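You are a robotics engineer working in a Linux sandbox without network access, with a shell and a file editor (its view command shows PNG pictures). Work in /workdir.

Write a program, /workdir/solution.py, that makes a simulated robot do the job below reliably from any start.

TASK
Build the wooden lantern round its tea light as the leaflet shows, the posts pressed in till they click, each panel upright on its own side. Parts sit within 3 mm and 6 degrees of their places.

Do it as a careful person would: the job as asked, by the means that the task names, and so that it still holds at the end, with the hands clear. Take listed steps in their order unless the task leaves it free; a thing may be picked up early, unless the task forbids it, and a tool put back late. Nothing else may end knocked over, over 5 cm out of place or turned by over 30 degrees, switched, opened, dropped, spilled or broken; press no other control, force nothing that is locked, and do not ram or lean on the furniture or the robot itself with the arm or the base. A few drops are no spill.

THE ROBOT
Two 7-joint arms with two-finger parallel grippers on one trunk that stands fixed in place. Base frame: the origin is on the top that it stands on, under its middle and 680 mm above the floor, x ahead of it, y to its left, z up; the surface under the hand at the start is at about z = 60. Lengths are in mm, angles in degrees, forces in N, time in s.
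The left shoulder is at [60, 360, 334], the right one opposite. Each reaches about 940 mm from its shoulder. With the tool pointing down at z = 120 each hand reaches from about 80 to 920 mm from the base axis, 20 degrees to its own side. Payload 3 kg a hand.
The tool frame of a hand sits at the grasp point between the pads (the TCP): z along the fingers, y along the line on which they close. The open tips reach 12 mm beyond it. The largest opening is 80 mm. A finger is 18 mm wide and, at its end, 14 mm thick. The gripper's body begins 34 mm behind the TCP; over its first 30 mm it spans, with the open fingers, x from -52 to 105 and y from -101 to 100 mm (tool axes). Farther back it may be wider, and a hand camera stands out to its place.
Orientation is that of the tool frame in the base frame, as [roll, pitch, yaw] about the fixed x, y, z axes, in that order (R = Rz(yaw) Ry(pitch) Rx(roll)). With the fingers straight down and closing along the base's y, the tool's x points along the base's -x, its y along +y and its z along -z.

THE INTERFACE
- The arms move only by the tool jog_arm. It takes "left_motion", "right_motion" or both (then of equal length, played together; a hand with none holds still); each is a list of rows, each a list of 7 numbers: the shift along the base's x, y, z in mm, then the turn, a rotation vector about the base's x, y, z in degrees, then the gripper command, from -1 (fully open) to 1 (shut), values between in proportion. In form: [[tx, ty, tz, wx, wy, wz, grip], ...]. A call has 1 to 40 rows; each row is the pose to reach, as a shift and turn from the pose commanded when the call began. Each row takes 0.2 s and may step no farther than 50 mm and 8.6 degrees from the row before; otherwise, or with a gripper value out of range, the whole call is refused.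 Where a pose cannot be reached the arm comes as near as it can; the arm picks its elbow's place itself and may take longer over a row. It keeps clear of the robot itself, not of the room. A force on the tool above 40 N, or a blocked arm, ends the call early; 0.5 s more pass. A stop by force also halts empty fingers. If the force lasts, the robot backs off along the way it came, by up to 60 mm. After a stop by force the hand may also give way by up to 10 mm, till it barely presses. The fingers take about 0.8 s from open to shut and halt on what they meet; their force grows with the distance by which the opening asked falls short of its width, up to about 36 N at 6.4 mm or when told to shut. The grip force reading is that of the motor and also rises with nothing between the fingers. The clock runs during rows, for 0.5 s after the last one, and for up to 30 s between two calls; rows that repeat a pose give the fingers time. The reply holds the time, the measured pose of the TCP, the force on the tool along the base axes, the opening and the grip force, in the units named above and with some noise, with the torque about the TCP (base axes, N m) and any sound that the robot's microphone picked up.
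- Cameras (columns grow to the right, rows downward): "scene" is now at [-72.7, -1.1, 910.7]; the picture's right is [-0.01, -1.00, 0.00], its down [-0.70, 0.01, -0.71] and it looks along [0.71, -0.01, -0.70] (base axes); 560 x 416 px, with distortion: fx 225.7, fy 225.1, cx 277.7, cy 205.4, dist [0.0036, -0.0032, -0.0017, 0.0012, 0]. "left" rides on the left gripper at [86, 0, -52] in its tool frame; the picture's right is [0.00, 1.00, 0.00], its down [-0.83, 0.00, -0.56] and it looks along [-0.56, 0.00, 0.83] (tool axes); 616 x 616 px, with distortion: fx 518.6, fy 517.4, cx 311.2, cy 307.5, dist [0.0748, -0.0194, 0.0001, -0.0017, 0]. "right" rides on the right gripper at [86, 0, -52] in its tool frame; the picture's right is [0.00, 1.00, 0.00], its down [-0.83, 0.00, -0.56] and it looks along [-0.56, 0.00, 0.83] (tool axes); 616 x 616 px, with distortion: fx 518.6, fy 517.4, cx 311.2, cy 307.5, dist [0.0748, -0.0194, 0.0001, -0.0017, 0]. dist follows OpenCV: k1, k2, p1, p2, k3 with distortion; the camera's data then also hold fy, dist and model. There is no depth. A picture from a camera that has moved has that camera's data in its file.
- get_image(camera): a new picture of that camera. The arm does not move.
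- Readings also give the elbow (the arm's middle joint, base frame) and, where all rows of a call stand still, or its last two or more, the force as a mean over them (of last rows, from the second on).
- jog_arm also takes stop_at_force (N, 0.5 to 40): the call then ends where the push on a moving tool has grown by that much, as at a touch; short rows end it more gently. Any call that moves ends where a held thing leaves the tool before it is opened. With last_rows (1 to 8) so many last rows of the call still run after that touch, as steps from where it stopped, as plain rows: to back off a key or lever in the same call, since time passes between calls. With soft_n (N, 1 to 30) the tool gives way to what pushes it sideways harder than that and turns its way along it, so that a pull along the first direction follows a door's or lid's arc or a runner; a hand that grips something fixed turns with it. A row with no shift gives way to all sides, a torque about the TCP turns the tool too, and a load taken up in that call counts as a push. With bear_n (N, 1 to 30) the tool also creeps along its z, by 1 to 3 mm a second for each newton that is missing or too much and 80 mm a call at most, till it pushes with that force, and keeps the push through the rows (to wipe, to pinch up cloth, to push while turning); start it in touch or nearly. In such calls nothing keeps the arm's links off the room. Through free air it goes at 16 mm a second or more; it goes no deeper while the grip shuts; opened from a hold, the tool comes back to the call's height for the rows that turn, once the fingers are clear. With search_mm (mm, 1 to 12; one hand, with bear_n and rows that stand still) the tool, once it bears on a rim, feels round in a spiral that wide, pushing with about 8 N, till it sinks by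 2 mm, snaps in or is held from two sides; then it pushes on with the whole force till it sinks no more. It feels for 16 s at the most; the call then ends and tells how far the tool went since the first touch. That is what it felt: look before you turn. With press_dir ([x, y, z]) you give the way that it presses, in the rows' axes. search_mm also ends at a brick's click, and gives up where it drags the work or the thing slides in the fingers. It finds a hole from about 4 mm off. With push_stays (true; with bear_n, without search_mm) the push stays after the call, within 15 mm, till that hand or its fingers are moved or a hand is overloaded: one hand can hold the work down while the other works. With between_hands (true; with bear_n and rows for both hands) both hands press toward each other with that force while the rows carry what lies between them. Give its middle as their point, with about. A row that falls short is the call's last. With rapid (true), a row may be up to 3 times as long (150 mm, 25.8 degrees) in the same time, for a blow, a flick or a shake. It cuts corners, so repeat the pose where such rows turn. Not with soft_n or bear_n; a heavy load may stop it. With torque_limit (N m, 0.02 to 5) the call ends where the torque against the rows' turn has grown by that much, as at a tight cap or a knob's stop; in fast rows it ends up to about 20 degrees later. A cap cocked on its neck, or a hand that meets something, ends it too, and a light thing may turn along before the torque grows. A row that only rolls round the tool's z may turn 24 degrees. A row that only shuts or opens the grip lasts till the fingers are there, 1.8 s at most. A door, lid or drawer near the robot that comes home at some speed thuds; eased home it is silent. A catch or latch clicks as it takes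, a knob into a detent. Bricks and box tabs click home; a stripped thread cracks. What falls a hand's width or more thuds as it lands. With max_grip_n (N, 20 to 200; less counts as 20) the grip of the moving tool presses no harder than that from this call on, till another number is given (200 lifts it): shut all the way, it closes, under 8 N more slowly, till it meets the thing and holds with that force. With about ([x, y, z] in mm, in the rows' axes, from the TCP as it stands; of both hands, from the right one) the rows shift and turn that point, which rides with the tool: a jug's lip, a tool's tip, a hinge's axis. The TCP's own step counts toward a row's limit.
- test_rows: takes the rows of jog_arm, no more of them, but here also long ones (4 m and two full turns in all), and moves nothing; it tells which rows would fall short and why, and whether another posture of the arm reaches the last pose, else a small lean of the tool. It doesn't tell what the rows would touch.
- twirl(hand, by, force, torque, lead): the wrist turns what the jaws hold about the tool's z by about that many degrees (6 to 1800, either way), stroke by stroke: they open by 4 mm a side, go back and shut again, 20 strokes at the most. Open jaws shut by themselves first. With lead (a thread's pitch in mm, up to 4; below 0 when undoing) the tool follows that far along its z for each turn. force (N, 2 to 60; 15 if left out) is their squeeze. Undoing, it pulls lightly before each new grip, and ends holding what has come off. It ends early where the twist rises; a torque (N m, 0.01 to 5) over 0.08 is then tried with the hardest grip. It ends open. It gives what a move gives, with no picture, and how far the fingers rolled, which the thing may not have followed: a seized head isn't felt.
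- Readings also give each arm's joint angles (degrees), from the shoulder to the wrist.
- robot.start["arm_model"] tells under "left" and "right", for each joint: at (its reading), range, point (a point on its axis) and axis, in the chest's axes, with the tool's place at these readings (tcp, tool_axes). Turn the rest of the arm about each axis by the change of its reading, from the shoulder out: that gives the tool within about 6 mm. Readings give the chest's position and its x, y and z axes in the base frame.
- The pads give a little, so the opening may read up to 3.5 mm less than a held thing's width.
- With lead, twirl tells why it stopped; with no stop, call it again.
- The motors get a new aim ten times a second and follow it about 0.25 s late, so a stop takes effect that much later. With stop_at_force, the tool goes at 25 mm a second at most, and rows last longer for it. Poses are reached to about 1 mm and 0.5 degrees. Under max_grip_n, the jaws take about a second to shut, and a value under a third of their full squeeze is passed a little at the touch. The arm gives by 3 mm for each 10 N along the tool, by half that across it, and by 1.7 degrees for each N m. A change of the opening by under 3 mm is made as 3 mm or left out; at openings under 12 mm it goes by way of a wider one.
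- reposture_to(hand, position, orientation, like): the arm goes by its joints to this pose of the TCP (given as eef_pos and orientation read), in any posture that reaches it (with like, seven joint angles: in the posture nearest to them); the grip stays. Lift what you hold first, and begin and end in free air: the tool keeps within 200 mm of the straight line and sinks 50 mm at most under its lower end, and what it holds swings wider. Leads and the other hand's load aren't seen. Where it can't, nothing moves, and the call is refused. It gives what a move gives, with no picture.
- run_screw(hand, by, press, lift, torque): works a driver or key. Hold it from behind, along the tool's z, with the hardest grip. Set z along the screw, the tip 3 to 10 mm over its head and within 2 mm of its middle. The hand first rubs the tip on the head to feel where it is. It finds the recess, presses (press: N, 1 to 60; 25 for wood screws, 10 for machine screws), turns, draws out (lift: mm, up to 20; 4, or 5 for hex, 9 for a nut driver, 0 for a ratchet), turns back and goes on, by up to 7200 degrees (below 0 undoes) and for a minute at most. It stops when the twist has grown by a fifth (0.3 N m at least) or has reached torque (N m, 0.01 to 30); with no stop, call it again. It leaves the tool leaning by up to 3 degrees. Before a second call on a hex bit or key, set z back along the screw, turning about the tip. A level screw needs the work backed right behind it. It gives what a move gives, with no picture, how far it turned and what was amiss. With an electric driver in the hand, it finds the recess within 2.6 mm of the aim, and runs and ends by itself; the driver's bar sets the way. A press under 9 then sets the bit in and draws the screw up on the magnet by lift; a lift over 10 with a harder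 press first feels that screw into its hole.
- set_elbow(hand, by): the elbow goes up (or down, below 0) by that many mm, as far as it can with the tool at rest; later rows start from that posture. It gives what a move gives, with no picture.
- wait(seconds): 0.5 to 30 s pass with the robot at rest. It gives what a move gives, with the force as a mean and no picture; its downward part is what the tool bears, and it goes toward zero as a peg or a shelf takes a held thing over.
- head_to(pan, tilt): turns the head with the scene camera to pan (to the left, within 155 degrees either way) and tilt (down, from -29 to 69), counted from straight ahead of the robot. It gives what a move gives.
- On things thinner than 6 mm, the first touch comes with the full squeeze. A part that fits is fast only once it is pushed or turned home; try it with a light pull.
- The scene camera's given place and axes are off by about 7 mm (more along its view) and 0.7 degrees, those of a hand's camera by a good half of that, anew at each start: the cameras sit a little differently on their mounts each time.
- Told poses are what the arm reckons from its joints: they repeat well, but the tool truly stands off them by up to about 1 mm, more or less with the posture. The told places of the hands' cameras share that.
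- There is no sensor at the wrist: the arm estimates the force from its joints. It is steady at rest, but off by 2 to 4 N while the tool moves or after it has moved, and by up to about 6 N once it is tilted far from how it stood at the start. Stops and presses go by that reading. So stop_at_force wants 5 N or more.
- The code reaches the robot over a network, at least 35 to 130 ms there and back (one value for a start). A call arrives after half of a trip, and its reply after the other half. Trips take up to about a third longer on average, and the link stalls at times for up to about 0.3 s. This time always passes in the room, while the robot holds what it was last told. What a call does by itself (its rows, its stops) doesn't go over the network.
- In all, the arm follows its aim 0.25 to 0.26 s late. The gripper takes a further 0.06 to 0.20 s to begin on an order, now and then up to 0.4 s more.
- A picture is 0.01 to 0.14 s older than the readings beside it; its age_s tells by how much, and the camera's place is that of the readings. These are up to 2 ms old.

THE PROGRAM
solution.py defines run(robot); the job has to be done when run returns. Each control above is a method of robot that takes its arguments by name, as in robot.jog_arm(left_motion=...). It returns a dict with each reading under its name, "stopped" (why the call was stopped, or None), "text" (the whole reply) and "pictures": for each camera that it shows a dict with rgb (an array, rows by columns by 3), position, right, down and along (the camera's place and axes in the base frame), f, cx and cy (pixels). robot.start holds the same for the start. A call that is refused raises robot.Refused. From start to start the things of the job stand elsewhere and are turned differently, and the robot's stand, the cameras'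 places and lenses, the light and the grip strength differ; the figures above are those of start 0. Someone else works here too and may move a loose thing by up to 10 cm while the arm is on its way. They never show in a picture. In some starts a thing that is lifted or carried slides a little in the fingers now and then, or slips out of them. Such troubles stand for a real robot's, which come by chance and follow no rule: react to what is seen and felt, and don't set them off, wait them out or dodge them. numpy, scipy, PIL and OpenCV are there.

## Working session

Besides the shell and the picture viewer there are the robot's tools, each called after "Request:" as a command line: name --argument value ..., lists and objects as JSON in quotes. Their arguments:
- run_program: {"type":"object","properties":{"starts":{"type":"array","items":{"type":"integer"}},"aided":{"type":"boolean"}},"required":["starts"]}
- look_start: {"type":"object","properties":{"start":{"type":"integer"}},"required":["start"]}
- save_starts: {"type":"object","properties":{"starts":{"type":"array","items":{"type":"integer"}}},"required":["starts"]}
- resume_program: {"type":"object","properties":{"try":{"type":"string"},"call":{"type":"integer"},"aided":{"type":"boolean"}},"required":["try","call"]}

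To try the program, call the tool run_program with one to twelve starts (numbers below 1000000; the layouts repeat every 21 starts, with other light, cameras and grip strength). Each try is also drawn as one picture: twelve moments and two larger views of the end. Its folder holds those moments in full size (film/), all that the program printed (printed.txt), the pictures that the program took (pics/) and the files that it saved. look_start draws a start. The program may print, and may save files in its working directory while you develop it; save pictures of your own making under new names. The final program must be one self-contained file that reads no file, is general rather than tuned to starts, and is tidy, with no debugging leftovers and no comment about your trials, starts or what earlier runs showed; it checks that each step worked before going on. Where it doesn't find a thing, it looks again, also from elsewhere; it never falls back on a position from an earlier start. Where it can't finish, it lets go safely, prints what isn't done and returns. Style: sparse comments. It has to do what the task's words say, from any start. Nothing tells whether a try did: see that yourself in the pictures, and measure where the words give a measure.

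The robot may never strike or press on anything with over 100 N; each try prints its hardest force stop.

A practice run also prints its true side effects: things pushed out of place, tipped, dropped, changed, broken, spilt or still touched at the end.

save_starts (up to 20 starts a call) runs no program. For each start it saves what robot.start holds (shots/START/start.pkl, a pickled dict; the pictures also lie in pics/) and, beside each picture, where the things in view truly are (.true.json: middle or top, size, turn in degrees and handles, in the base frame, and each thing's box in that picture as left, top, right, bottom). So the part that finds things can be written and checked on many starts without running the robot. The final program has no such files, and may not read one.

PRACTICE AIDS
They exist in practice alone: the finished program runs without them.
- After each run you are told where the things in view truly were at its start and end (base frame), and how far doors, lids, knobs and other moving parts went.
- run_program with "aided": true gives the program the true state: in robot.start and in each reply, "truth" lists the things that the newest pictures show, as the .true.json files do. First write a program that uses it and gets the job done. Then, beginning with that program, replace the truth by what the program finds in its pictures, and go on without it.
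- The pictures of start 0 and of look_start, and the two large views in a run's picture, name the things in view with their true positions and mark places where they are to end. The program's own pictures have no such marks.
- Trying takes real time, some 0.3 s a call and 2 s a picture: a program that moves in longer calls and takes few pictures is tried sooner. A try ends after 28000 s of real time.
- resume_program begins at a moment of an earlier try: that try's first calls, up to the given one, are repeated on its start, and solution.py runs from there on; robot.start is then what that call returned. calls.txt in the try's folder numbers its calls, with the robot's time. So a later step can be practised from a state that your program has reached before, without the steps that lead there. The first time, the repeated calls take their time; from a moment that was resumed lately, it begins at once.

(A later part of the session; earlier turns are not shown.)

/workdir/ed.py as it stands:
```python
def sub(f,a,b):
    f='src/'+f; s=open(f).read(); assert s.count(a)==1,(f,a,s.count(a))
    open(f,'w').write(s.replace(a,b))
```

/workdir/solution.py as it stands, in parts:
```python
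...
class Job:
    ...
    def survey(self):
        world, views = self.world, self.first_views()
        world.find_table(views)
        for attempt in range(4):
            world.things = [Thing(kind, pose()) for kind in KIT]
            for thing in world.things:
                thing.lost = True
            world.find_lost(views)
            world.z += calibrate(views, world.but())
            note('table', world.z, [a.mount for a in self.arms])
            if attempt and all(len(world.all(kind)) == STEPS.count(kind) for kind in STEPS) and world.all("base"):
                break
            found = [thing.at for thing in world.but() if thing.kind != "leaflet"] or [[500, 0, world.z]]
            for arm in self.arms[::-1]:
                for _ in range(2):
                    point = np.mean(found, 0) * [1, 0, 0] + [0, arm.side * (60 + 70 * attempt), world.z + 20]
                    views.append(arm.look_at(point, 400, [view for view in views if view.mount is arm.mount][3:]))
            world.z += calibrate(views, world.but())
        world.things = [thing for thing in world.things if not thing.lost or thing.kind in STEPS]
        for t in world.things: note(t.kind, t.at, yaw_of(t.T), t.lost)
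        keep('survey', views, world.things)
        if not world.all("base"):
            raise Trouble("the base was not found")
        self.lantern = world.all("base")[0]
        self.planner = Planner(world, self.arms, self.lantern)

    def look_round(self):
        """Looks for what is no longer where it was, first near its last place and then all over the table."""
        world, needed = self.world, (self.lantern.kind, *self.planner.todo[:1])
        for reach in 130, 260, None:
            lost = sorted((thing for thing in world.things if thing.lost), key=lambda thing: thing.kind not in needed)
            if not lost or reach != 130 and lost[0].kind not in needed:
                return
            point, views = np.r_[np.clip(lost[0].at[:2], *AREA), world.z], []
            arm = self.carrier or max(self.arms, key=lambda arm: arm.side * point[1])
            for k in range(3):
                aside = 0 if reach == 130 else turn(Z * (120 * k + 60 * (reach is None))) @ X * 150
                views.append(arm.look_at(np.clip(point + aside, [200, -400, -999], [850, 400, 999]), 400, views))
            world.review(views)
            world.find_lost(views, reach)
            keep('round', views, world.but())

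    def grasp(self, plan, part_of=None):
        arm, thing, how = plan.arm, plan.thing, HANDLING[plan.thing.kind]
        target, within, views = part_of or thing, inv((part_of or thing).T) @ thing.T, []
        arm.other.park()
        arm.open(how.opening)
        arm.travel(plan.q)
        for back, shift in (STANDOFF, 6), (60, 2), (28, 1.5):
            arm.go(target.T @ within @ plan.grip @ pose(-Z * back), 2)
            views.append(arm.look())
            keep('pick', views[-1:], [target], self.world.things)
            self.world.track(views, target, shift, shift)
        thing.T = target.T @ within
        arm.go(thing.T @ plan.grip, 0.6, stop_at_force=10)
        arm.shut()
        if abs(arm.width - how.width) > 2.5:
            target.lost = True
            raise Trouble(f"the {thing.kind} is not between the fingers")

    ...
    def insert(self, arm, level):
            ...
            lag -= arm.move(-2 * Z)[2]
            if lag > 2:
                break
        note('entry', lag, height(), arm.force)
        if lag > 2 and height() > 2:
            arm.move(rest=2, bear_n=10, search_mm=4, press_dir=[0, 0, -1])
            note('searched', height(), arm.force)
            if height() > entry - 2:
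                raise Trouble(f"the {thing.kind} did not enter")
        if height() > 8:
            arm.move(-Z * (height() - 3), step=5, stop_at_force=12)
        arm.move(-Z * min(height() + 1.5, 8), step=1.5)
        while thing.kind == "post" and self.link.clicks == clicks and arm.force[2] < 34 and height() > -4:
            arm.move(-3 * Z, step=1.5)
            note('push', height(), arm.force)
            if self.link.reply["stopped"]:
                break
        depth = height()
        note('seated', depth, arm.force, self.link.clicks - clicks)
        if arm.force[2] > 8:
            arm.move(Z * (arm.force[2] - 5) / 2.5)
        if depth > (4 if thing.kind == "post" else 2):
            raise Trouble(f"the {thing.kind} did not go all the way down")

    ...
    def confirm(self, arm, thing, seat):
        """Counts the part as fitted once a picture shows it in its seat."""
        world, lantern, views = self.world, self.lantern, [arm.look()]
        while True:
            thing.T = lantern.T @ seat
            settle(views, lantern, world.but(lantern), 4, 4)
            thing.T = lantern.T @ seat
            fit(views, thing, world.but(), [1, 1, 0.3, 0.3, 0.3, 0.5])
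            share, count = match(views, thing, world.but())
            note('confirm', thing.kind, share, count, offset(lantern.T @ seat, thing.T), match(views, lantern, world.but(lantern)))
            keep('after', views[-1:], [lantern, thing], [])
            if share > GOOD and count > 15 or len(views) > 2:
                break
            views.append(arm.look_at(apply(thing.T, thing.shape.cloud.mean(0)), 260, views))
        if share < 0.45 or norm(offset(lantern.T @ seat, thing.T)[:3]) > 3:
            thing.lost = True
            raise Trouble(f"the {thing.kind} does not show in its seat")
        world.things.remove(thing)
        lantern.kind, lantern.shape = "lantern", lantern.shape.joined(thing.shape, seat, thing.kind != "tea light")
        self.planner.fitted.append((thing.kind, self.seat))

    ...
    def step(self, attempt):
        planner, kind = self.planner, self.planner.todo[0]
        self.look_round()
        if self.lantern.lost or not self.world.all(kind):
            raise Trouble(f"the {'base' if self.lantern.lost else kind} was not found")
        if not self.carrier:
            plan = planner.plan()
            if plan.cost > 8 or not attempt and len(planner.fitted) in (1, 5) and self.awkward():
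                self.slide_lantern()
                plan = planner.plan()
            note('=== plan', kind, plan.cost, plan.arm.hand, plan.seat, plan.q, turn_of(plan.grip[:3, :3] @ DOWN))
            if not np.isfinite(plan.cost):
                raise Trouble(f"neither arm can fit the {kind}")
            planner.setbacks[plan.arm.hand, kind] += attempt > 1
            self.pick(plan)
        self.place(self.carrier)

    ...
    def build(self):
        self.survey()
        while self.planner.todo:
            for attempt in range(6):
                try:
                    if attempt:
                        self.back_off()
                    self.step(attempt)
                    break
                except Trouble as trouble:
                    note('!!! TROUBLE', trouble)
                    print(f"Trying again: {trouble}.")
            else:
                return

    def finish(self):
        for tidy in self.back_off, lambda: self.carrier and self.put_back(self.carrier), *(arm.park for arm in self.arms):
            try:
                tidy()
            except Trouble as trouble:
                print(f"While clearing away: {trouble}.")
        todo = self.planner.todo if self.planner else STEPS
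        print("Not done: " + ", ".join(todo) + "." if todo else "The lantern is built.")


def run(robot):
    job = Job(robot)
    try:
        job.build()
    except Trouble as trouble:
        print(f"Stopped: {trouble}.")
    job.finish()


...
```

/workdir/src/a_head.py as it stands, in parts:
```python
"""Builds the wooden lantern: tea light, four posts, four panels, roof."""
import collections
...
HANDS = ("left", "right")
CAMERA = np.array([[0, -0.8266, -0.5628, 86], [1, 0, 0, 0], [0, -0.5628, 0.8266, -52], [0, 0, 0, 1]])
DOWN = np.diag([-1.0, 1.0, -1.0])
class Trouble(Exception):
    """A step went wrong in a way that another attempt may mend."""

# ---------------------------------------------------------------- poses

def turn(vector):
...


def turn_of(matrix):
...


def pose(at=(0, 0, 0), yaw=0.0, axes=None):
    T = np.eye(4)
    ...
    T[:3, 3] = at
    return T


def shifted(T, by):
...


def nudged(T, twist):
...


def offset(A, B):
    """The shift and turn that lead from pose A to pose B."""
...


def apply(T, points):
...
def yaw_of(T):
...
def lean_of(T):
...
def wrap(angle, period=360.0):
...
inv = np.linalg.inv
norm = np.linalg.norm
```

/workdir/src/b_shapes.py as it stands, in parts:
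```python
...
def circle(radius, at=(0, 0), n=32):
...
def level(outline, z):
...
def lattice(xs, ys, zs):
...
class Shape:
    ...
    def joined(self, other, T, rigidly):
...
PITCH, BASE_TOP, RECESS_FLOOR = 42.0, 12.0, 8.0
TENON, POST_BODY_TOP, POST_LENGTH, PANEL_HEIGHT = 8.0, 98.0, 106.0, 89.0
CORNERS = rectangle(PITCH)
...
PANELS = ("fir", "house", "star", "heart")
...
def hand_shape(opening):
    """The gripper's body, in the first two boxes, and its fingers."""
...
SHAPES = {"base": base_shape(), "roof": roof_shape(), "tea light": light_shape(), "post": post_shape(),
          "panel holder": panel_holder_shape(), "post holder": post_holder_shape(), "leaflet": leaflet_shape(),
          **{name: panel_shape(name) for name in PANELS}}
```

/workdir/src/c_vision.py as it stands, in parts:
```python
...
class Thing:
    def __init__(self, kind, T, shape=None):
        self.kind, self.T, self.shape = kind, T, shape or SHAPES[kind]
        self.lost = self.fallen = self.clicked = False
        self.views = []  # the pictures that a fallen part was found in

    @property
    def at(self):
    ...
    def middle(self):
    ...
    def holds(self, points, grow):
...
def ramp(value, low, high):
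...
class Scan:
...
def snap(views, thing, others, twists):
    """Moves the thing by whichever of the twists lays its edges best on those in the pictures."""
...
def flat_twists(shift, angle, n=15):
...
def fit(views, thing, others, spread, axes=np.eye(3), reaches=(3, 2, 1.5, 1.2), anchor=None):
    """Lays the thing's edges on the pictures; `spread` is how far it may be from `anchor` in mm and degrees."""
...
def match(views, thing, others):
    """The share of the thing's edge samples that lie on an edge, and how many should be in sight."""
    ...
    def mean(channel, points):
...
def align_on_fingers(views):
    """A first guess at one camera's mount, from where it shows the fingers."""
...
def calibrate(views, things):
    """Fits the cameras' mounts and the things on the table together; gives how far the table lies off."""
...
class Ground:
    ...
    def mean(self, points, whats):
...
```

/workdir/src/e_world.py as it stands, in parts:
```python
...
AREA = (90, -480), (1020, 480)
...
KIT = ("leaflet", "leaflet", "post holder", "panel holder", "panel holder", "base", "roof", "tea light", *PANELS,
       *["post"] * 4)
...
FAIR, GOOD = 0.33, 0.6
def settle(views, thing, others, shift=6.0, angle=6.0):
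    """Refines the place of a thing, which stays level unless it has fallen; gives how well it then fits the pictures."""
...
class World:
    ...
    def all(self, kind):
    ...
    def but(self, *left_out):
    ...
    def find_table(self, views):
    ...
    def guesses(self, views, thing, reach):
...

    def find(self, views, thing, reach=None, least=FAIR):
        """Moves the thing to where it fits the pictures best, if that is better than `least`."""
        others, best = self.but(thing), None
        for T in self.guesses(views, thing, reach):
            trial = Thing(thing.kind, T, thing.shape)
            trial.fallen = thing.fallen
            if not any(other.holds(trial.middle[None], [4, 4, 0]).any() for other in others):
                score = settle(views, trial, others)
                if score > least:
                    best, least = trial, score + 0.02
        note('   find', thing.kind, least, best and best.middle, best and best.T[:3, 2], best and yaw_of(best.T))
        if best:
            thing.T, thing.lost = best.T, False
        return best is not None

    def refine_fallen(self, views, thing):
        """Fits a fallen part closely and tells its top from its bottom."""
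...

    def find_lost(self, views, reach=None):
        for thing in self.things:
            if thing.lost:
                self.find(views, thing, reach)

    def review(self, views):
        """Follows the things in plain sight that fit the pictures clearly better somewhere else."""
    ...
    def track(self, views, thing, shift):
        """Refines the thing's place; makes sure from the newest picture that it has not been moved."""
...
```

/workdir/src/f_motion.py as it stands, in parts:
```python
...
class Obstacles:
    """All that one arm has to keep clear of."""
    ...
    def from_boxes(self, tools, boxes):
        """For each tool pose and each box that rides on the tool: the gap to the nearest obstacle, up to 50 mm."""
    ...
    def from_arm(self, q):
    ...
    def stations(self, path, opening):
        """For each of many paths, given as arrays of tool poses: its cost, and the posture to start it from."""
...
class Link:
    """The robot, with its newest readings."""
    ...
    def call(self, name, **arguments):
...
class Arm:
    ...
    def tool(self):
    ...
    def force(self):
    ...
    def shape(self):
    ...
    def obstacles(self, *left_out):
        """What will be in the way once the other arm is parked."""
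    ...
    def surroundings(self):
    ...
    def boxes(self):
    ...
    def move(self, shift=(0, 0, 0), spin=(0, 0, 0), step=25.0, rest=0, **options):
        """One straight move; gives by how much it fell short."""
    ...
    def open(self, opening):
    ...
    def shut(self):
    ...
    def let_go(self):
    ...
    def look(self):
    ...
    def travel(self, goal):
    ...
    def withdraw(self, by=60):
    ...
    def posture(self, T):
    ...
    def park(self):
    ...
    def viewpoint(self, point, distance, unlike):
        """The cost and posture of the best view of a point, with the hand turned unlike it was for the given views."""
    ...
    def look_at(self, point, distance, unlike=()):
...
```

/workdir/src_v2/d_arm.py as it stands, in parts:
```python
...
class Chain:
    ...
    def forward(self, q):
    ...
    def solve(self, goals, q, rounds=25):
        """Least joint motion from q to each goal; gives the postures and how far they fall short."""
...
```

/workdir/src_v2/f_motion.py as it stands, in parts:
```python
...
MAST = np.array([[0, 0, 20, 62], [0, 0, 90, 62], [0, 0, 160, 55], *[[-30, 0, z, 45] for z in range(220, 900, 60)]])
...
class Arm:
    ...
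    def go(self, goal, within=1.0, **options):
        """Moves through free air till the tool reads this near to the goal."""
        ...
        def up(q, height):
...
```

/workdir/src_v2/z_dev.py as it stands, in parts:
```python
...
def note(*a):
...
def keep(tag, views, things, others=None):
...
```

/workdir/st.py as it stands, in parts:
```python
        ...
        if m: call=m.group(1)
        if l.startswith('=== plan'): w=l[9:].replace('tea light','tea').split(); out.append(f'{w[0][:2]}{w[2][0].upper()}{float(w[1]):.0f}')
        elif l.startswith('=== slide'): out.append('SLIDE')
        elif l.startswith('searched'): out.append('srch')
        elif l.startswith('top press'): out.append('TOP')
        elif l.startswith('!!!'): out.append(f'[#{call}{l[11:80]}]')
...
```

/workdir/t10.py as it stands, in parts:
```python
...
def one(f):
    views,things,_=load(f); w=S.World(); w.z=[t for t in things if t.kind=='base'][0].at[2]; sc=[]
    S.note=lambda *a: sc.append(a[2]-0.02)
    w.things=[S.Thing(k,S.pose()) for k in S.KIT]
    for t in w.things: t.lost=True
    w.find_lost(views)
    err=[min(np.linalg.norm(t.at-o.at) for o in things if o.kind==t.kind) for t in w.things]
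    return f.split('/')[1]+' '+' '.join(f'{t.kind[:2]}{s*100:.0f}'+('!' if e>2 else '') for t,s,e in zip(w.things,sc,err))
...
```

```bash
cd /workdir && cat > src/g_job.py <<'EOF'


# ---------------------------------------------------------------- ways to hold the parts

Grip = collections.namedtuple("Grip", "pose width opening cost")
Handling = collections.namedtuple("Handling", "height width opening turns yaws tilts entry")
HANDLING = {
    "base": Handling(16.5, 0, 0, 4, (0,), (0, 10, 20, 30), 0),
    "tea light": Handling(18, 37, 56, 12, (0,), (0, 10, 20, 28, 36), 4),
    "post": Handling(89, 18, 38, 4, (0,), (0, 10, 20, 30, 40), 8),
    "roof": Handling(24, 24, 46, 4, (0, 30, 60), (0, 12, 24), 8),
    **{name: Handling(82, 4, 24, 2, (0,), (0, 9, 18), 90) for name in PANELS},
}
FLAT = turn(X * 90), turn(X * -90)
PANEL_RIM = np.vstack([lattice((-24, 0, 24), [0], (7, 82)), lattice((-29, 29), [0], (16, 45, 74))])
SPARE = {  # for fallen parts: points to hold, tool axes to swing round from, depths short of the points, width, opening
    "post": [(np.outer((20, 38, 56, 74, 89), Z), [DOWN], (0, 4, 8), 18, 34)],
    "tea light": [([Z * 8.5], [DOWN], (0, 4, 8, 12), 37, 54), ([Z * 20.5], [DOWN], [0], 37, 54), ([[18, 0, 8.5]], FLAT, [0], 17, 30)],
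    "roof": [([Z * 24], [DOWN], [0], 24, 46), (lattice([50], (-30, 0, 30), [3]), FLAT, [0], 6, 26)],
    **{name: [(np.outer((14, 30, 45, 60, 75), Z), [turn(Z * 90)], (3, 6, 8, 9, 10), 73, 80), (PANEL_RIM, [DOWN], [0], 4, 22)]
       for name in PANELS},
}


def columns(grips):
    return Grip(*map(np.array, zip(*grips)))


@functools.cache
def turnings(kind):
    n = HANDLING[kind].turns
    return np.array([pose(yaw=360 * k / n) for k in range(n)])


@functools.cache
def working_grips(kind):
    """Tool poses in the part's frame from above; on low things the lower corner of the fingertips keeps its height."""
    how, grips = HANDLING[kind], []
    for yaw, tilt in itertools.product(how.yaws, sorted({sign * tilt for tilt in how.tilts for sign in (1, -1)})):
        axes = turn(Z * yaw) @ DOWN @ turn(Y * tilt)
        rise = (np.abs(axes[2]) @ [9.5, 0, 11.5] - 11.5) * (how.height < 20)
        grips.append(Grip(pose(Z * (how.height + rise), axes=axes), how.width, how.opening, 0.0))
    return grips


@functools.cache
def all_grips(kind, spare):
    grips = list(working_grips(kind))
    for points, frames, backs, width, opening in SPARE[kind] if spare else ():
        for point, axes, pitch, back in itertools.product(points, frames, range(0, 360, 15), backs):
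            T = pose(point, axes=axes @ turn(Y * pitch)) @ pose(-Z * back)
            if not Thing("hand", T, hand_shape(opening)).holds(SHAPES[kind].cloud, 2).any():
                grips.append(Grip(T, width, opening, 2 + back / 3))
    return [grip._replace(pose=turning @ grip.pose) for grip in grips for turning in turnings(kind)]


def swept(opening):
    """The room that a hand takes up while it comes or goes along its fingers."""
    return hand_shape(round(opening)).boxes + [0, 0, -35, 0, 0, 35]


def separation(T, boxes, others):
    """The least gap between some boxes and others that stand in each of the poses T."""
    own, theirs = np.broadcast_to(np.eye(3), (len(T), 3, 3)), T[:, :3, :3].transpose(0, 2, 1)
    axes = np.concatenate([own, theirs, np.cross(own[:, :, None], theirs[:, None]).reshape(-1, 9, 3)], 1)
    axes /= norm(axes, axis=2, keepdims=True) + 1e-6
    local = axes @ T[:, :3, :3]
    apart = (axes @ boxes[:, :3].T)[..., None] - (local @ others[:, :3].T + axes @ T[:, :3, 3:])[:, :, None]
    extent = (np.abs(axes) @ boxes[:, 3:].T)[..., None] + (np.abs(local) @ others[:, 3:].T)[:, :, None]
    return (np.abs(apart) - extent).max(1).min((1, 2))


def crowding(held, takers):
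    """What it costs to take a part by each of some grips while the other hand holds it."""
    gaps = np.zeros(len(takers.cost))
    for opening in set(takers.opening):
        alike = takers.opening == opening
        gaps[alike] = separation(inv(held.pose) @ takers.pose[alike], swept(min(held.width + 15, 80)), swept(opening))
    return np.where(gaps > 8, 8 * ramp(gaps, 30, 8) ** 2, np.inf)


# ---------------------------------------------------------------- planning the steps

SEATS = {
    "tea light": [pose(Z * RECESS_FLOOR)],
    "post": [pose([*corner, BASE_TOP - TENON]) for corner in CORNERS],
    "roof": [pose(Z * (BASE_TOP - TENON + POST_BODY_TOP))],
    **{name: [pose(turn(Z * a) @ [PITCH, 0, BASE_TOP], a + 90) for a in (0, 90, 180, 270)] for name in PANELS},
}
PRESS_SPOTS = [pose(yaw=a) @ pose([40, 0, BASE_TOP]) for a in range(0, 360, 45)]
STEPS = ("tea light", *["post"] * 4, *PANELS, "roof")
SIDE_FROM_FIR = {"fir": 0, "house": 1, "heart": 2, "star": 3}  # anticlockwise, seen from above
STANDOFF, HAND_OVER_COST = 110.0, 10.0

Plan = collections.namedtuple("Plan", "cost arm thing grip q seat")


def tools_at(kind, poses, grips):
    """The tool's pose for each grip, each pose of the part and each of its turnings."""
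    return np.array(poses)[:, None] @ turnings(kind) @ columns(grips).pose[:, None, None]


def approach(goals):
    return [goals @ pose(-Z * back) for back in (STANDOFF, 45, 0)]


def slant(tools):
    return np.degrees(np.arccos(np.clip(-tools[..., 2, 2], -1, 1)))


def hover_height(kind):
    """How high above its seat a part arrives."""
    return max(HANDLING[kind].entry + 35, 130 - SEATS[kind][0][2, 3])


def argmin(cost):
    return np.unravel_index(cost.argmin(), cost.shape)


class Planner:
    def __init__(self, world, arms, lantern):
        self.world, self.arms, self.lantern = world, arms, lantern
        self.fitted, self.setbacks, self.rng = [], 0, np.random.default_rng(0)

    @property
    def todo(self):
        return STEPS[len(self.fitted):]

    def varied(self, cost):
        """After setbacks, other ways than the cheapest get their turn."""
        return cost + self.rng.random(cost.shape) * min(max(self.setbacks - 1, 0), 5)

    def pick_costs(self, arm, things):
        kind = things[0].kind
        goals = tools_at(kind, [thing.T for thing in things], working_grips(kind))
        cost, q = arm.obstacles().stations(approach(goals) + [shifted(goals, Z * 50)], HANDLING[kind].opening)
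        return cost + slant(goals) / 16, q

    def place_costs(self, arm, kind, seats, grips, *left_out):
        goals = tools_at(kind, seats, grips)
        path = [shifted(goals, Z * f * hover_height(kind)) for f in (1, 0.4, 0)]
        cost, q = arm.obstacles(*left_out).stations(path, np.minimum(columns(grips).width + 15, 80)[:, None, None])
        return cost + slant(goals) / 16, q

    def open_seats(self, kind):
        sides = dict(self.fitted)
        if kind in PANELS and "fir" in sides:
            return [(sides["fir"] + SIDE_FROM_FIR[kind]) % 4]
        return [k for k in range(len(SEATS[kind])) if (kind, k) not in self.fitted]

    def seat_poses(self, kind):
        return [self.lantern.T @ SEATS[kind][k] for k in self.open_seats(kind)]

    def outlook(self, sites):
        """What the steps to come would cost, for each site of the lantern and each side that the fir may take."""
        total = np.zeros((len(sites), 4))
        for kind in dict.fromkeys(self.todo):
            things, indices = self.world.all(kind), self.open_seats(kind)
            seats = [site @ SEATS[kind][k] for site in sites for k in indices]
            cost = np.full(len(seats), 100.0 if kind == self.todo[0] else 20.0)
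            for arm in self.arms if things else ():
                picks = self.pick_costs(arm, things)[0].min((1, 2))
                usable = picks < min(picks.min() + 6, np.inf)
                if usable.any():
                    grips = list(itertools.compress(working_grips(kind), usable))
                    places = self.place_costs(arm, kind, seats, grips, self.lantern, *things)[0]
                    cost = np.minimum(cost, (picks[usable, None] + places.min(2)).min(0))
            cost = cost.reshape(len(sites), -1)
            if kind in PANELS and len(indices) == 4:
                total += np.roll(cost, -SIDE_FROM_FIR[kind], 1)
            else:
                total += cost.sum(1, keepdims=True)
        return total

    def next_seats(self):
        kind = self.todo[0]
        return [self.outlook([self.lantern.T])[0].argmin()] if kind == "fir" else self.open_seats(kind)

    def plan_fetch(self):
        """The best way to fetch the next part; of several seats, the most awkward one is filled first."""
        kind, indices = self.todo[0], self.next_seats()
        things, grips = self.world.all(kind), working_grips(kind)
        seats, plans = [self.lantern.T @ SEATS[kind][k] for k in indices], collections.defaultdict(list)
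        for arm in self.arms:
            picks, q = self.pick_costs(arm, things)
            picks = self.varied(picks + np.abs(q - arm.q).max(3) / 400)
            places = self.place_costs(arm, kind, seats, grips, *things[:kind != "post"])[0].min(2)
            for index, place in zip(indices, places.T):
                cost = picks + place[:, None, None]
                g, t, s = argmin(cost)
                grip = grips[g]._replace(pose=turnings(kind)[s] @ grips[g].pose)
                plans[index].append(Plan(cost.min(), arm, things[t], grip, q[g, t, s], index))
        best = [min(rivals, key=lambda plan: plan.cost) for rivals in plans.values()]
        return max(best, key=lambda plan: plan.cost if np.isfinite(plan.cost) else -1)

    def takeovers(self, arm, thing, held, depth):
        """The grips by which the other hand may take a part, and what each costs for each way that it is held."""
        takers = [grip for grip in all_grips(thing.kind, depth > 1) if grip.cost < 3.1]
        onward = columns(takers).cost + self.onward(arm.other, thing, takers, depth - 1)
        return takers, HAND_OVER_COST + onward + [crowding(grip, columns(takers)) for grip in held]

    def onward(self, arm, thing, held, depth):
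        """For each way of holding a part: the cost of seating it, with up to `depth` hand-overs."""
        cost, upright = np.full(len(held), np.inf), slant(columns(held).pose) < 62
        if upright.any():
            grips = list(itertools.compress(held, upright))
            cost[upright] = self.place_costs(arm, thing.kind, self.seat_poses(thing.kind), grips, thing)[0].min((1, 2))
        return np.minimum(cost, self.takeovers(arm, thing, held, depth)[1].min(1)) if depth else cost

    def plan_rescue(self, thing):
        """The best way to take up a fallen part so that it can be brought to its seat."""
        grips = [grip for grip in all_grips(thing.kind, True) if slant(thing.T @ grip.pose) < 62]
        goals, picks = thing.T @ columns(grips).pose, []
        for arm in self.arms:
            cost, q = arm.obstacles().stations(approach(goals), columns(grips).opening)
            picks.append((arm, self.varied(cost + columns(grips).cost + slant(goals) / 16), q))
        best = Plan(np.inf, None, thing, None, None, None)
        for depth, (arm, cost, q) in itertools.product((1, 2), picks):
            usable = cost.argsort()[:min(150, np.isfinite(cost).sum())]
            if len(usable) and best.cost > depth * HAND_OVER_COST * (depth > 1) + 8:
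                total = cost[usable] + self.onward(arm, thing, [grips[k] for k in usable], depth)
                k = usable[total.argmin()]
                best = min(best, Plan(total.min(), arm, thing, grips[k], q[k], None), key=lambda plan: plan.cost)
        return best

    def plan_hand_over(self, giver):
        """The posture in which to offer the part, and the other hand's plan for taking it."""
        thing, taker, rng, options = giver.load, giver.other, self.rng, []
        takers, cost = self.takeovers(giver, thing, [giver_grip := held_by(giver)], 1)
        if not np.isfinite(cost.min()):
            takers, cost = self.takeovers(giver, thing, [giver_grip], 2)
        cost, room = self.varied(cost[0]), giver.obstacles()
        for k in cost.argsort()[:min(4, np.isfinite(cost).sum())]:
            axes = Rotation.random(3000, random_state=rng).as_matrix()
            axes = axes[(giver.side * axes[:, 1] @ (giver_grip.pose[:3, 2] - takers[k].pose[:3, 2])).argsort()[:300]]
            spots = rng.uniform([280, -200, self.world.z + 150], [680, 200, self.world.z + 420], (len(axes), 3))
            parts = np.array([pose(spot, axes=R) for spot, R in zip(spots, axes)]) @ pose(-thing.shape.middle)
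            give, give_q = room.stations([parts @ giver_grip.pose @ pose(-Z * back) for back in (0, 70)], giver.width)
            take, take_q = taker.obstacles().stations(approach(parts @ takers[k].pose), takers[k].opening)
            total = cost[k] + give + take + (spots[:, 2] - self.world.z) / 80 + 20 * ramp(room.tree.query(spots)[0], 130, 70)
            options += [(total[n], give_q[n], take_q[n], takers[k]) for n in np.nonzero(np.isfinite(total))[0]]
        for total, give_q, take_q, grip in sorted(options, key=lambda option: option[0])[:60]:
            goal = giver.chain.forward(give_q[None]) @ giver.grip @ grip.pose
            postures = np.vstack([take_q, taker.chain.solve(goal, take_q[None])[0]])
            if Obstacles(taker, [], give_q).from_arm(postures).min() > 25:
                return give_q, Plan(total, taker, thing, grip, take_q, None)
        raise Trouble(f"the {thing.kind} cannot be handed over")

    def sites(self, may_turn):
        """Places that the lantern can slide to in a straight line and that lie well for one arm or both."""
        here, others = self.lantern.T, self.world.but(self.lantern)
        cloud = np.vstack([apply(thing.T, thing.shape.cloud) for thing in others]
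                          + [level(circle(r, c), self.world.z) for r, c in self.feet()])
        low = cloud[cloud[:, 2] < self.world.z + 130]
        tall = cKDTree(np.vstack([cloud[cloud[:, 2] > self.world.z + 100, :2], MAST[:1, :2]]))
        table = Delaunay([thing.at[:2] for thing in [*others, self.lantern] if abs(thing.at[1]) < AREA[1][1]])
        steps = np.arange(-300, 301, 15.0)
        points = self.lantern.at + lattice(steps, steps, [0])
        points = np.vstack([self.lantern.at, points[table.find_simplex(points[:, :2]) >= 0]])
        reach = np.array([norm((points - arm.chain.shoulder)[:, :2], axis=1) for arm in self.arms])
        strain = (ramp(reach, 560, 900) + ramp(reach, 400, 150)) * 3 + ramp(tall.query(points[:, :2])[0], 240, 80)
        strain += norm(points - self.lantern.at, axis=1) / 1000

        def room(T):
            return np.abs(apply(inv(T), low)[:, :2]).max(1).min()

        def clear(site):
            way = offset(here, site)
            return all(room(nudged(here, way * f)) > min(66, room(here) - 1) for f in np.linspace(1, 0.05, 20))

        sites = []
        for spin, ranking in itertools.product((0, -22, 22, -45, 45) if may_turn else (0,), (strain.max(0), *strain)):
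            chosen = []
            for point in points[ranking.argsort()]:
                site = pose(point, yaw_of(here) + spin)
                if all(norm(offset(site, other)) > 20 for other in sites + chosen) and clear(site):
                    chosen.append(site)
                    if len(chosen) == (2 if may_turn else 4):
                        break
            sites += chosen
        return sites

    def feet(self):
        return [(MAST[0, 3], MAST[0, :2])] + [(130, arm.chain.shoulder[:2]) for arm in self.arms]

    def plan_slide(self):
        """A better site for the lantern, and how to hold it by a part, or press on the bare base, to slide it there."""
        kind = self.fitted[-1][0] if self.fitted else "base"
        spots = [SEATS[kind][k] for name, k in self.fitted if name == kind] or PRESS_SPOTS
        handles = [Thing(kind, self.lantern.T @ spot) for spot in spots]
        sites = [self.lantern.T] + self.sites(len(self.fitted) > 1)
        outlook = self.outlook(sites).min(1)
        note('sites', [(*site[:2, 3].round(), round(yaw_of(site)), cost) for site, cost in sorted(zip(sites, outlook), key=lambda p: p[1])[:6]], outlook[0], len(sites))
        grips, picks = working_grips(kind), [self.pick_costs(arm, handles) for arm in self.arms]
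        goals = tools_at(kind, [handle.T for handle in handles], grips)
        for k in outlook.argsort():
            if outlook[k] > outlook[0] - 3:
                break
            way = offset(self.lantern.T, sites[k])
            path = approach(goals) + [nudged(self.lantern.T, way * f) @ inv(self.lantern.T) @ goals for f in (0.25, 0.5, 0.75, 1)]
            path.append(shifted(path[-1], Z * 60))
            cost = self.varied(np.array([pick + arm.obstacles(self.lantern).stations(path, HANDLING[kind].opening)[0]
                                         for arm, (pick, _) in zip(self.arms, picks)]) + slant(goals) / 16)
            a, g, t, s = argmin(cost)
            if np.isfinite(cost.min()):
                grip = grips[g]._replace(pose=turnings(kind)[s] @ grips[g].pose)
                return Plan(cost.min(), self.arms[a], handles[t], grip, picks[a][1][g, t, s], sites[k])
        return None


def held_by(arm):
    return Grip(inv(arm.grip), arm.hold, arm.hold + 15, 0.0)
EOF
cat > src/h_job.py <<'EOF'


# ---------------------------------------------------------------- the job

class Job:
    def __init__(self, robot):
        self.link, self.world = Link(robot), World()
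        self.arms = left, right = [Arm(self.link, hand, self.world) for hand in HANDS]
        left.other, right.other = right, left
        self.lantern = self.planner = self.seat = None

    @property
    def carrier(self):
        return next((arm for arm in self.arms if arm.load), None)

    def first_views(self):
        for arm in self.arms:
            arm.squeeze = -0.5
        self.link.call("jog_arm", **{arm.hand + "_motion": [[0, 0, (480 - arm.tool[2, 3]) * k / 10, 0, 0, 0, arm.squeeze]
                                                            for k in range(1, 11)] for arm in self.arms})
        views = []
        for arm in self.arms:
            arm.other.park()
            for x, y, z, pitch in (250, 170, 560, 30), (470, 170, 580, 34), (560, 170, 530, 10), (400, 560, 680, 20):
                R = DOWN @ turn(Y * pitch)
                arm.travel(arm.posture(pose([x, arm.side * y, z] - R @ CAMERA[:3, 3], axes=R)))
                views.append(arm.look())
            align_on_fingers(views[-4:])
        return views

    def survey(self):
        world, views = self.world, self.first_views()
        world.find_table(views)
        for attempt in range(4):
            world.things = [Thing(kind, pose()) for kind in KIT]
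            for thing in world.things:
                thing.lost = True
                world.find(views, thing)
            world.z += calibrate(views, world.but())
            note('table', world.z, [a.mount for a in self.arms])
            if attempt and all(len(world.all(kind)) == STEPS.count(kind) for kind in STEPS) and world.all("base"):
                break
            found = [thing.at for thing in world.but() if thing.kind != "leaflet"] or [[500, 0, world.z]]
            for arm in self.arms[::-1]:
                for _ in range(2):
                    point = np.mean(found, 0) * [1, 0, 0] + [0, arm.side * (60 + 70 * attempt), world.z + 20]
                    views.append(arm.look_at(point, 400, [view for view in views if view.mount is arm.mount][3:]))
            world.z += calibrate(views, world.but())
        world.things = [thing for thing in world.things if not thing.lost or thing.kind in STEPS]
        note('\n'.join(f'{t.kind} {t.at} {yaw_of(t.T):.0f} {t.lost}' for t in world.things))
        keep('survey', views, world.things)
        if not world.all("base"):
            raise Trouble("the base was not found")
        self.lantern = world.all("base")[0]
        self.planner = Planner(world, self.arms, self.lantern)

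    def views_of(self, points, distance):
        """Pictures from several sides, by the hand that holds a part or else by the one that is better placed."""
        points, views = np.clip(points, [*AREA[0], -999], [880, AREA[1][1], 999]), []
        arm = self.carrier or min(self.arms, key=lambda arm: arm.viewpoint(points.mean(0), distance, ())[0])
        for point in points:
            if np.isfinite(arm.viewpoint(point, distance, views)[0]):
                views.append(arm.look_at(point, distance, views))
        return views

    def look_for(self, thing, reach):
        world, point = self.world, np.r_[thing.middle[:2], self.world.z + 20]
        around = level(circle(0 if reach == 130 else 150 if reach else 260, n=4), 0)
        views = self.views_of(point + around, 380)
        if not views:
            return
        world.review(views)
        for other in world.things:
            if other.lost and not other.fallen:
                world.find(views, other, reach)
        if thing.lost and thing.kind in SEATS:
            thing.fallen = True
            world.find(views, thing, reach, also=[thing.T, *self.planner.seat_poses(thing.kind)])
        keep('round', views, world.but())
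        if thing.fallen and not thing.lost:
            views = self.views_of([thing.middle] * 3, 230) + views
            world.refine_fallen(views, thing)
            keep('close', views, [thing], world.but())

    def look_round(self):
        """Looks for what is no longer where it was, first near its last place and then all over the table."""
        for thing in sorted(self.world.things, key=lambda thing: thing is not self.lantern):
            for reach in (130, 260, None) if thing.kind in (self.lantern.kind, self.planner.todo[0]) else ():
                if thing.lost:
                    self.look_for(thing, reach)
            if thing.lost and thing.kind in (self.lantern.kind, self.planner.todo[0]):
                raise Trouble(f"the {thing.kind} was not found")

    def grasp(self, plan, part_of=None):
        arm, thing, grip, target = plan.arm, plan.thing, plan.grip, part_of or plan.thing
        within, views = inv(target.T) @ thing.T, list(target.views)
        arm.open(grip.opening)
        arm.travel(plan.q)
        for back, shift in (STANDOFF, 6), (60, 2), (28, 1.5):
            arm.go(target.T @ within @ grip.pose @ pose(-Z * back))
            views.append(arm.look())
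            keep('pick', views[-1:], [target], self.world.things)
            self.world.track(views, target, shift)
        thing.T = target.T @ within
        arm.go(thing.T @ grip.pose @ pose(-Z * 4))
        arm.go(thing.T @ grip.pose, 0.6, 1.5)
        arm.shut()
        if abs(arm.width - grip.width) > 2.5:
            target.lost = target is not arm.other.load
            raise Trouble(f"the {thing.kind} is not between the fingers")

    def take(self, plan):
        """Grips a part; the jaws centre it and square it up."""
        arm, thing, nominal = plan.arm, plan.thing, inv(plan.grip.pose)
        self.grasp(plan)
        error = offset(nominal, inv(arm.tool) @ thing.T) * [1, 0, 1, 0, 1, 0]
        arm.load, arm.grip, arm.hold = thing, nudged(nominal, error), arm.width
        self.seat, thing.views = plan.seat, []

    def pick(self, plan):
        plan.arm.other.park()
        self.take(plan)
        plan.thing.origins.append(plan.thing.T)
        plan.arm.move(Z * 50, step=12)
        plan.arm.rise()

    def hand_over(self, giver):
        thing, (offer, plan) = giver.load, self.planner.plan_hand_over(giver)
        note('=== hand over', plan.cost, plan.arm.hand, plan.grip.pose[:3, 3], plan.grip.pose[:3, 2], plan.q, offer)
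        giver.other.park()
        giver.travel(offer)
        self.check_grip(giver, giver.look())
        hand = Thing("hand", giver.tool, giver.shape)
        self.world.things.append(hand)
        thing.fallen = True
        try:
            self.take(plan)
        finally:
            self.world.things.remove(hand)
            thing.lost &= not self.carrier
        giver.let_go()
        giver.withdraw(70)
        giver.park()

    def slide_lantern(self):
        plan = self.planner.plan_slide()
        if plan:
            arm, lantern = plan.arm, self.lantern
            way = offset(lantern.T, plan.seat)
            note('=== slide', arm.hand, plan.cost, way, turn_of(plan.grip.pose[:3, :3] @ DOWN))
            arm.other.park()
            self.grasp(plan, lantern)
            grip = inv(arm.tool) @ lantern.T
            if self.planner.fitted:
                arm.move(way[:3], way[3:], step=8, about=(lantern.at - arm.tool[:3, 3]).tolist(), stop_at_force=15)
            else:
                arm.move(-Z * 7, step=2)
                arm.move(way[:3], step=5, bear_n=8, press_dir=[0, 0, -1])
                arm.move(Z * 10)
            lantern.T = pose([*(arm.tool @ grip)[:2, 3], lantern.at[2]], yaw_of(arm.tool @ grip))
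            arm.let_go()
            arm.rise()
            lantern.lost = True
            self.look_round()

    def check_grip(self, arm, view):
        """Finds how the part sits in the fingers, and whether it has slid."""
        load, axes = arm.load, arm.tool[:3, :3]
        others, slid = self.world.but(load), Thing(load.kind, load.T)
        firm = [0.4, 0.2, 0.3, 0.15, 0.2, 3 if load.kind == "roof" else 0.15]
        if load.kind == "roof":
            snap([view], load, others, flat_twists(1.5, 5))
        fit([view], load, others, firm, axes, (6, 4, 3, 2, 1.5, 1.2), slid.T)
        for scale in 1, 0.35:
            x, z, pitch = (lattice(*[np.linspace(-scale, scale, 15)] * 3) * [7, 10, 12]).T[..., None]
            spin = pitch * axes[:, 1]
            shift = x * axes[:, 0] + z * axes[:, 2] + np.cross(np.radians(spin), slid.at - arm.tool[:3, 3])
            snap([view], slid, others, np.c_[shift, spin])
        fit([view], slid, others, [1.5, 0.2, 1.5, 0.15, 1.5, firm[5]], axes)
        note('load', offset(arm.grip, inv(arm.tool) @ load.T), match([view], load, others), 'or', offset(arm.grip, inv(arm.tool) @ slid.T), match([view], slid, others))
        if match([view], slid, others)[0] > max(match([view], load, others)[0] + 0.12, 0.5):
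            load.T = slid.T
        arm.grip = inv(arm.tool) @ load.T

    def choose_seat(self, arm):
        """The seat, the part's turning in it and the posture above it, or nothing if none suits the grip."""
        kind, held = arm.load.kind, held_by(arm)
        indices = self.planner.next_seats() if self.seat is None else [self.seat]
        if slant(held.pose) > 64:
            return None
        cost, q = self.planner.place_costs(arm, kind, [self.lantern.T @ SEATS[kind][k] for k in indices], [held])
        cost = self.planner.varied(cost + np.abs(q - arm.q).max(3) / 400)
        _, s, t = argmin(cost)
        return (SEATS[kind][indices[s]] @ turnings(kind)[t], q[0, s, t]) if np.isfinite(cost.min()) else None

    def place(self, arm, seat, q):
        thing, lantern, entry = arm.load, self.lantern, HANDLING[arm.load.kind].entry
        arm.travel(q)
        for height, shift in (hover_height(thing.kind), 6), (entry + 16, 2), (entry + 3, 1), (entry + 3, 0):
            arm.go(shifted(lantern.T @ seat @ inv(arm.grip), Z * height), 0.45 if shift < 2 else 1.5)
            if shift:
                view = arm.look()
                keep('place', [view], [lantern, thing], self.world.things)
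                self.world.track([view], lantern, shift)
                self.check_grip(arm, view)
        note('before', offset(thing.T, lantern.T @ seat))
        clicks = self.link.clicks
        try:
            self.insert(arm, (lantern.T @ seat)[2, 3])
        finally:
            thing.clicked = self.link.clicks > clicks
        arm.let_go()
        thing.T, thing.fallen = lantern.T @ seat, True
        if thing.kind == "post" and not thing.clicked:
            self.press_on_top(arm, thing)
        arm.move(Z * 60)
        self.confirm(arm, thing, seat)

    def insert(self, arm, level):
        thing, entry, lag, clicks = arm.load, HANDLING[arm.load.kind].entry, 0, self.link.clicks

        def height():
            return thing.at[2] - level

        for _ in range(4):
            lag -= arm.move(-2 * Z)[2]
            if lag > 2:
                break
        note('entry', lag, height(), arm.force)
        if lag > 2 and height() > 2:
            arm.move(rest=2, bear_n=10, search_mm=4, press_dir=[0, 0, -1])
            note('searched', height(), arm.force)
            if height() > entry - 2:
                raise Trouble(f"the {thing.kind} did not enter")
        if height() > 8:
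            arm.move(-Z * (height() - 3), step=5, stop_at_force=12)
        arm.move(-Z * min(height() + 1.5, 8), step=1.5)
        while thing.kind == "post" and self.link.clicks == clicks and arm.force[2] < 34 and height() > -4:
            arm.move(-3 * Z, step=1.5)
            note('push', height(), arm.force)
            if self.link.reply["stopped"]:
                break
        depth = height()
        note('seated', depth, arm.force, self.link.clicks - clicks)
        if arm.force[2] > 8:
            arm.move(Z * (arm.force[2] - 5) / 2.5)
        if depth > (4 if thing.kind == "post" else 2) and self.link.clicks == clicks:
            raise Trouble(f"the {thing.kind} did not go all the way down")

    def press_on_top(self, arm, post):
        clicks = self.link.clicks
        arm.move(Z * 45)
        arm.shut()
        top = apply(post.T, Z * POST_LENGTH)
        arm.go(pose(top + 8 * Z - 12 * arm.tool[:3, 2], axes=arm.tool[:3, :3]))
        arm.move(-Z * 16, step=2)
        for _ in range(6):
            if self.link.clicks > clicks or self.link.reply["stopped"]:
                break
            arm.move(-Z * 4, step=2)
        note('top press', arm.force, self.link.clicks - clicks)
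        post.clicked = self.link.clicks > clicks
        arm.move(Z * 25)
        arm.open(32)

    def confirm(self, arm, thing, seat):
        """Looks till the pictures show the part where it was let go."""
        world, lantern, views = self.world, self.lantern, [arm.look()]
        while True:
            thing.T = lantern.T @ seat
            settle(views, lantern, world.but(lantern), 4, 4)
            thing.T = lantern.T @ seat
            fit(views, thing, world.but(), [1, 1, 0.3, 0.3, 0.3, 0.5])
            share, count = match(views, thing, world.but())
            note('confirm', thing.kind, share, count, offset(lantern.T @ seat, thing.T), match(views, lantern, world.but(lantern)))
            keep('after', views[-1:], [lantern, thing], [])
            if share > GOOD and count > 15 or len(views) > 2:
                break
            views.append(arm.look_at(thing.middle, 260, views))
        thing.lost = share < 0.45
        if thing.lost or not self.count_in(thing):
            thing.lost = True
            raise Trouble(f"the {thing.kind} does not show in its seat")

    def count_in(self, thing):
        """Makes the part one with the lantern if it sits in an open seat."""
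        kind, lantern = thing.kind, self.lantern
        for index in self.planner.open_seats(kind) if thing.clicked or kind != "post" else ():
            T = inv(lantern.T @ SEATS[kind][index]) @ thing.T
            if norm(T[:2, 3]) < 2.8 and abs(T[2, 3]) < 2 and lean_of(T) < 3 and abs(wrap(yaw_of(T), thing.shape.period or 1)) < 4:
                self.world.things.remove(thing)
                lantern.kind, lantern.shape = "lantern", lantern.shape.joined(thing.shape, SEATS[kind][index], kind != "tea light")
                self.planner.fitted.append((kind, index))
                return True
        return False

    def put_back(self, arm):
        """Sets the part down where it came from, or else right below."""
        thing = arm.load
        cost, q = self.planner.place_costs(arm, thing.kind, thing.origins[:1], [held_by(arm)])
        if np.isfinite(cost.min()):
            origin = thing.origins[0] @ turnings(thing.kind)[cost.argmin()]
            arm.travel(q[argmin(cost)])
            arm.go(shifted(origin @ inv(arm.grip), Z * 25))
        for _ in range(3):
            arm.move(-Z * min(apply(thing.T, thing.shape.cloud)[:, 2].min() - self.world.z, 160), step=4, stop_at_force=6)
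            if self.link.reply["stopped"]:
                break
        arm.let_go()
        thing.lost, thing.fallen = True, not np.isfinite(cost.min())
        arm.rise()

    def fetch(self):
        """Takes up the next part; gives False if that already sits in its seat."""
        planner, kind = self.planner, self.planner.todo[0]
        fallen = [thing for thing in self.world.all(kind) if thing.fallen]
        if any(map(self.count_in, fallen)):
            return False
        plan = planner.plan_rescue(fallen[0]) if fallen else planner.plan_fetch()
        if not fallen and (plan.cost > 8 + planner.setbacks or not planner.setbacks and len(planner.fitted) in (1, 5) and self.awkward()):
            self.slide_lantern()
            plan = planner.plan_fetch()
        if not np.isfinite(plan.cost) and not fallen:
            plan = min(map(planner.plan_rescue, self.world.all(kind)), key=lambda plan: plan.cost)
        if not np.isfinite(plan.cost):
            plan.thing.lost = True
            raise Trouble(f"neither arm can fit the {kind}")
        note('=== plan', kind, plan.cost, plan.arm.hand, plan.seat, plan.q, plan.grip.pose[:3, 3], plan.grip.pose[:3, 2], plan.grip.width, 'RESCUE' * bool(fallen))
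        self.pick(plan)
        return True

    def step(self):
        self.look_round()
        if not self.carrier and not self.fetch():
            return
        for _ in range(3):
            if way := self.choose_seat(self.carrier):
                return self.place(self.carrier, *way)
            try:
                self.hand_over(self.carrier)
            except Impossible:
                break
        self.put_back(self.carrier)
        raise Trouble("the part cannot be brought to its seat as it is held")

    def awkward(self):
        outlook = self.planner.outlook([self.lantern.T]).min()
        note('outlook', outlook)
        return outlook > 2 * len(self.planner.todo)

    def back_off(self):
        for arm in sorted(self.arms, key=lambda arm: bool(arm.load)):
            if not arm.load and arm.squeeze > 0.9:
                arm.let_go()
            if not arm.load and arm.surroundings().from_boxes(arm.tool[None], arm.boxes()).min() < 30:
                arm.withdraw()
            arm.rise()

    def build(self):
        self.survey()
        while self.planner.todo:
            for self.planner.setbacks in range(12):
                try:
                    if self.planner.setbacks:
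                        self.back_off()
                    self.step()
                    break
                except Trouble as trouble:
                    note('!!! TROUBLE', trouble)
                    print(f"Trying again: {trouble}.")
            else:
                return

    def finish(self):
        for tidy in self.back_off, lambda: self.carrier and self.put_back(self.carrier), *(arm.park for arm in self.arms):
            try:
                tidy()
            except Trouble as trouble:
                print(f"While clearing away: {trouble}.")
        todo = self.planner.todo if self.planner else STEPS
        print("Not done: " + ", ".join(todo) + "." if todo else "The lantern is built.")


def run(robot):
    job = Job(robot)
    try:
        job.build()
    except Trouble as trouble:
        print(f"Stopped: {trouble}.")
    job.finish()
EOF
python - <<'EOF'
from ed import sub
sub('a_head.py','''# ---------------------------------------------------------------- poses''','''class Impossible(Trouble):
    """No way was found to do a step as things stand."""


# ---------------------------------------------------------------- poses''')
sub('g_job.py','raise Trouble(f"the {thing.kind} cannot be handed over")','raise Impossible(f"the {thing.kind} cannot be handed over")')
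sub('c_vision.py','''        self.views = []  # the pictures that a fallen part was found in
''','''        self.views = []  # the pictures that a fallen part was found in
        self.origins = []
''')
sub('e_world.py','''    def find(self, views, thing, reach=None, least=FAIR):''','''    def find(self, views, thing, reach=None, least=FAIR, also=()):''')
sub('e_world.py','''        for T in self.guesses(views, thing, reach):
''','''        for T in [*also, *self.guesses(views, thing, reach)]:
''')
sub('e_world.py','''                score = settle(views, trial, others)
                if score > least:''','''                score = settle(views, trial, others)
                if 0.6 * FAIR < score < 0.8:
                    score = settle(views, trial, others)
                if score > least:''')
sub('e_world.py','''    def find_lost(self, views, reach=None):
        for thing in self.things:
            if thing.lost:
                self.find(views, thing, reach)

''','')
EOF
sed -i 's/w.find_lost(views)/[w.find(views,t) for t in w.things if t.lost]/' t10.py off.py; time python t10.py
```

```text
013_start0 le97 le86 po78 pa83 pa80 ba92 ro95 te92 fi84 ho83 st84 he79 po88 po82 po83 po74
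013_start1 le94 le95 po76 pa82 pa77 ba93 ro94 te93 fi83 ho84 st77 he75 po81 po81 po76 po78
013_start10 le97 le96 po75 pa81 pa77 ba92 ro88 te84 fi70 ho79 st83 he73 po83 po82 po83 po82
013_start15 le98 le98 po77 pa80 pa78 ba92 ro97 te89 fi77 ho88 st81 he77 po81 po77 po77 po75
013_start20 le92 le94 po76 pa82 pa82 ba91 ro95 te92 fi80 ho79 st85! he77! po83 po84 po81 po80
013_start7 le95 le95 po76 pa80 pa77 ba93 ro93 te93 fi81 ho81 st81 he79 po78 po78 po77 po76
014_start0 le97 le97 po79 pa83 pa81 ba92 ro95 te91 fi84 ho82 st83 he79 po86 po82 po83 po74
014_start10 le96 le96 po75 pa81 pa77 ba92 ro87 te84 fi72 ho79 st83 he73 po83 po81 po83 po83
014_start11 le95 le96 po78 pa82 pa78 ba92 ro91 te92 fi74 ho75 st83 he79 po82 po82 po83 po82
014_start13 le98 le98 po75 pa81 pa80 ba93 ro84 te90 fi78 ho77 st78 he77 po81 po80 po82 po81
014_start14 le96 le96 po76 pa79 pa80 ba92 ro92 te90 fi82 ho79 st82 he77 po82 po83 po81 po79
014_start15 le97 le83 po77 pa80 pa78 ba91 ro96 te89 fi77 ho86 st81 he76! po79 po77 po75 po77
014_start16 le98 le98 po77 pa80 pa75 ba91 ro92 te93 fi81 ho79 st77 he73 po82 po78 po78 po71
014_start19 le94 le94 po76 pa83 pa83 ba94 ro92 te91 fi80 ho77 st84 he77 po83 po82 po80 po82
real	2m48.957s
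user	5m30.490s
sys	0m1.385s
```

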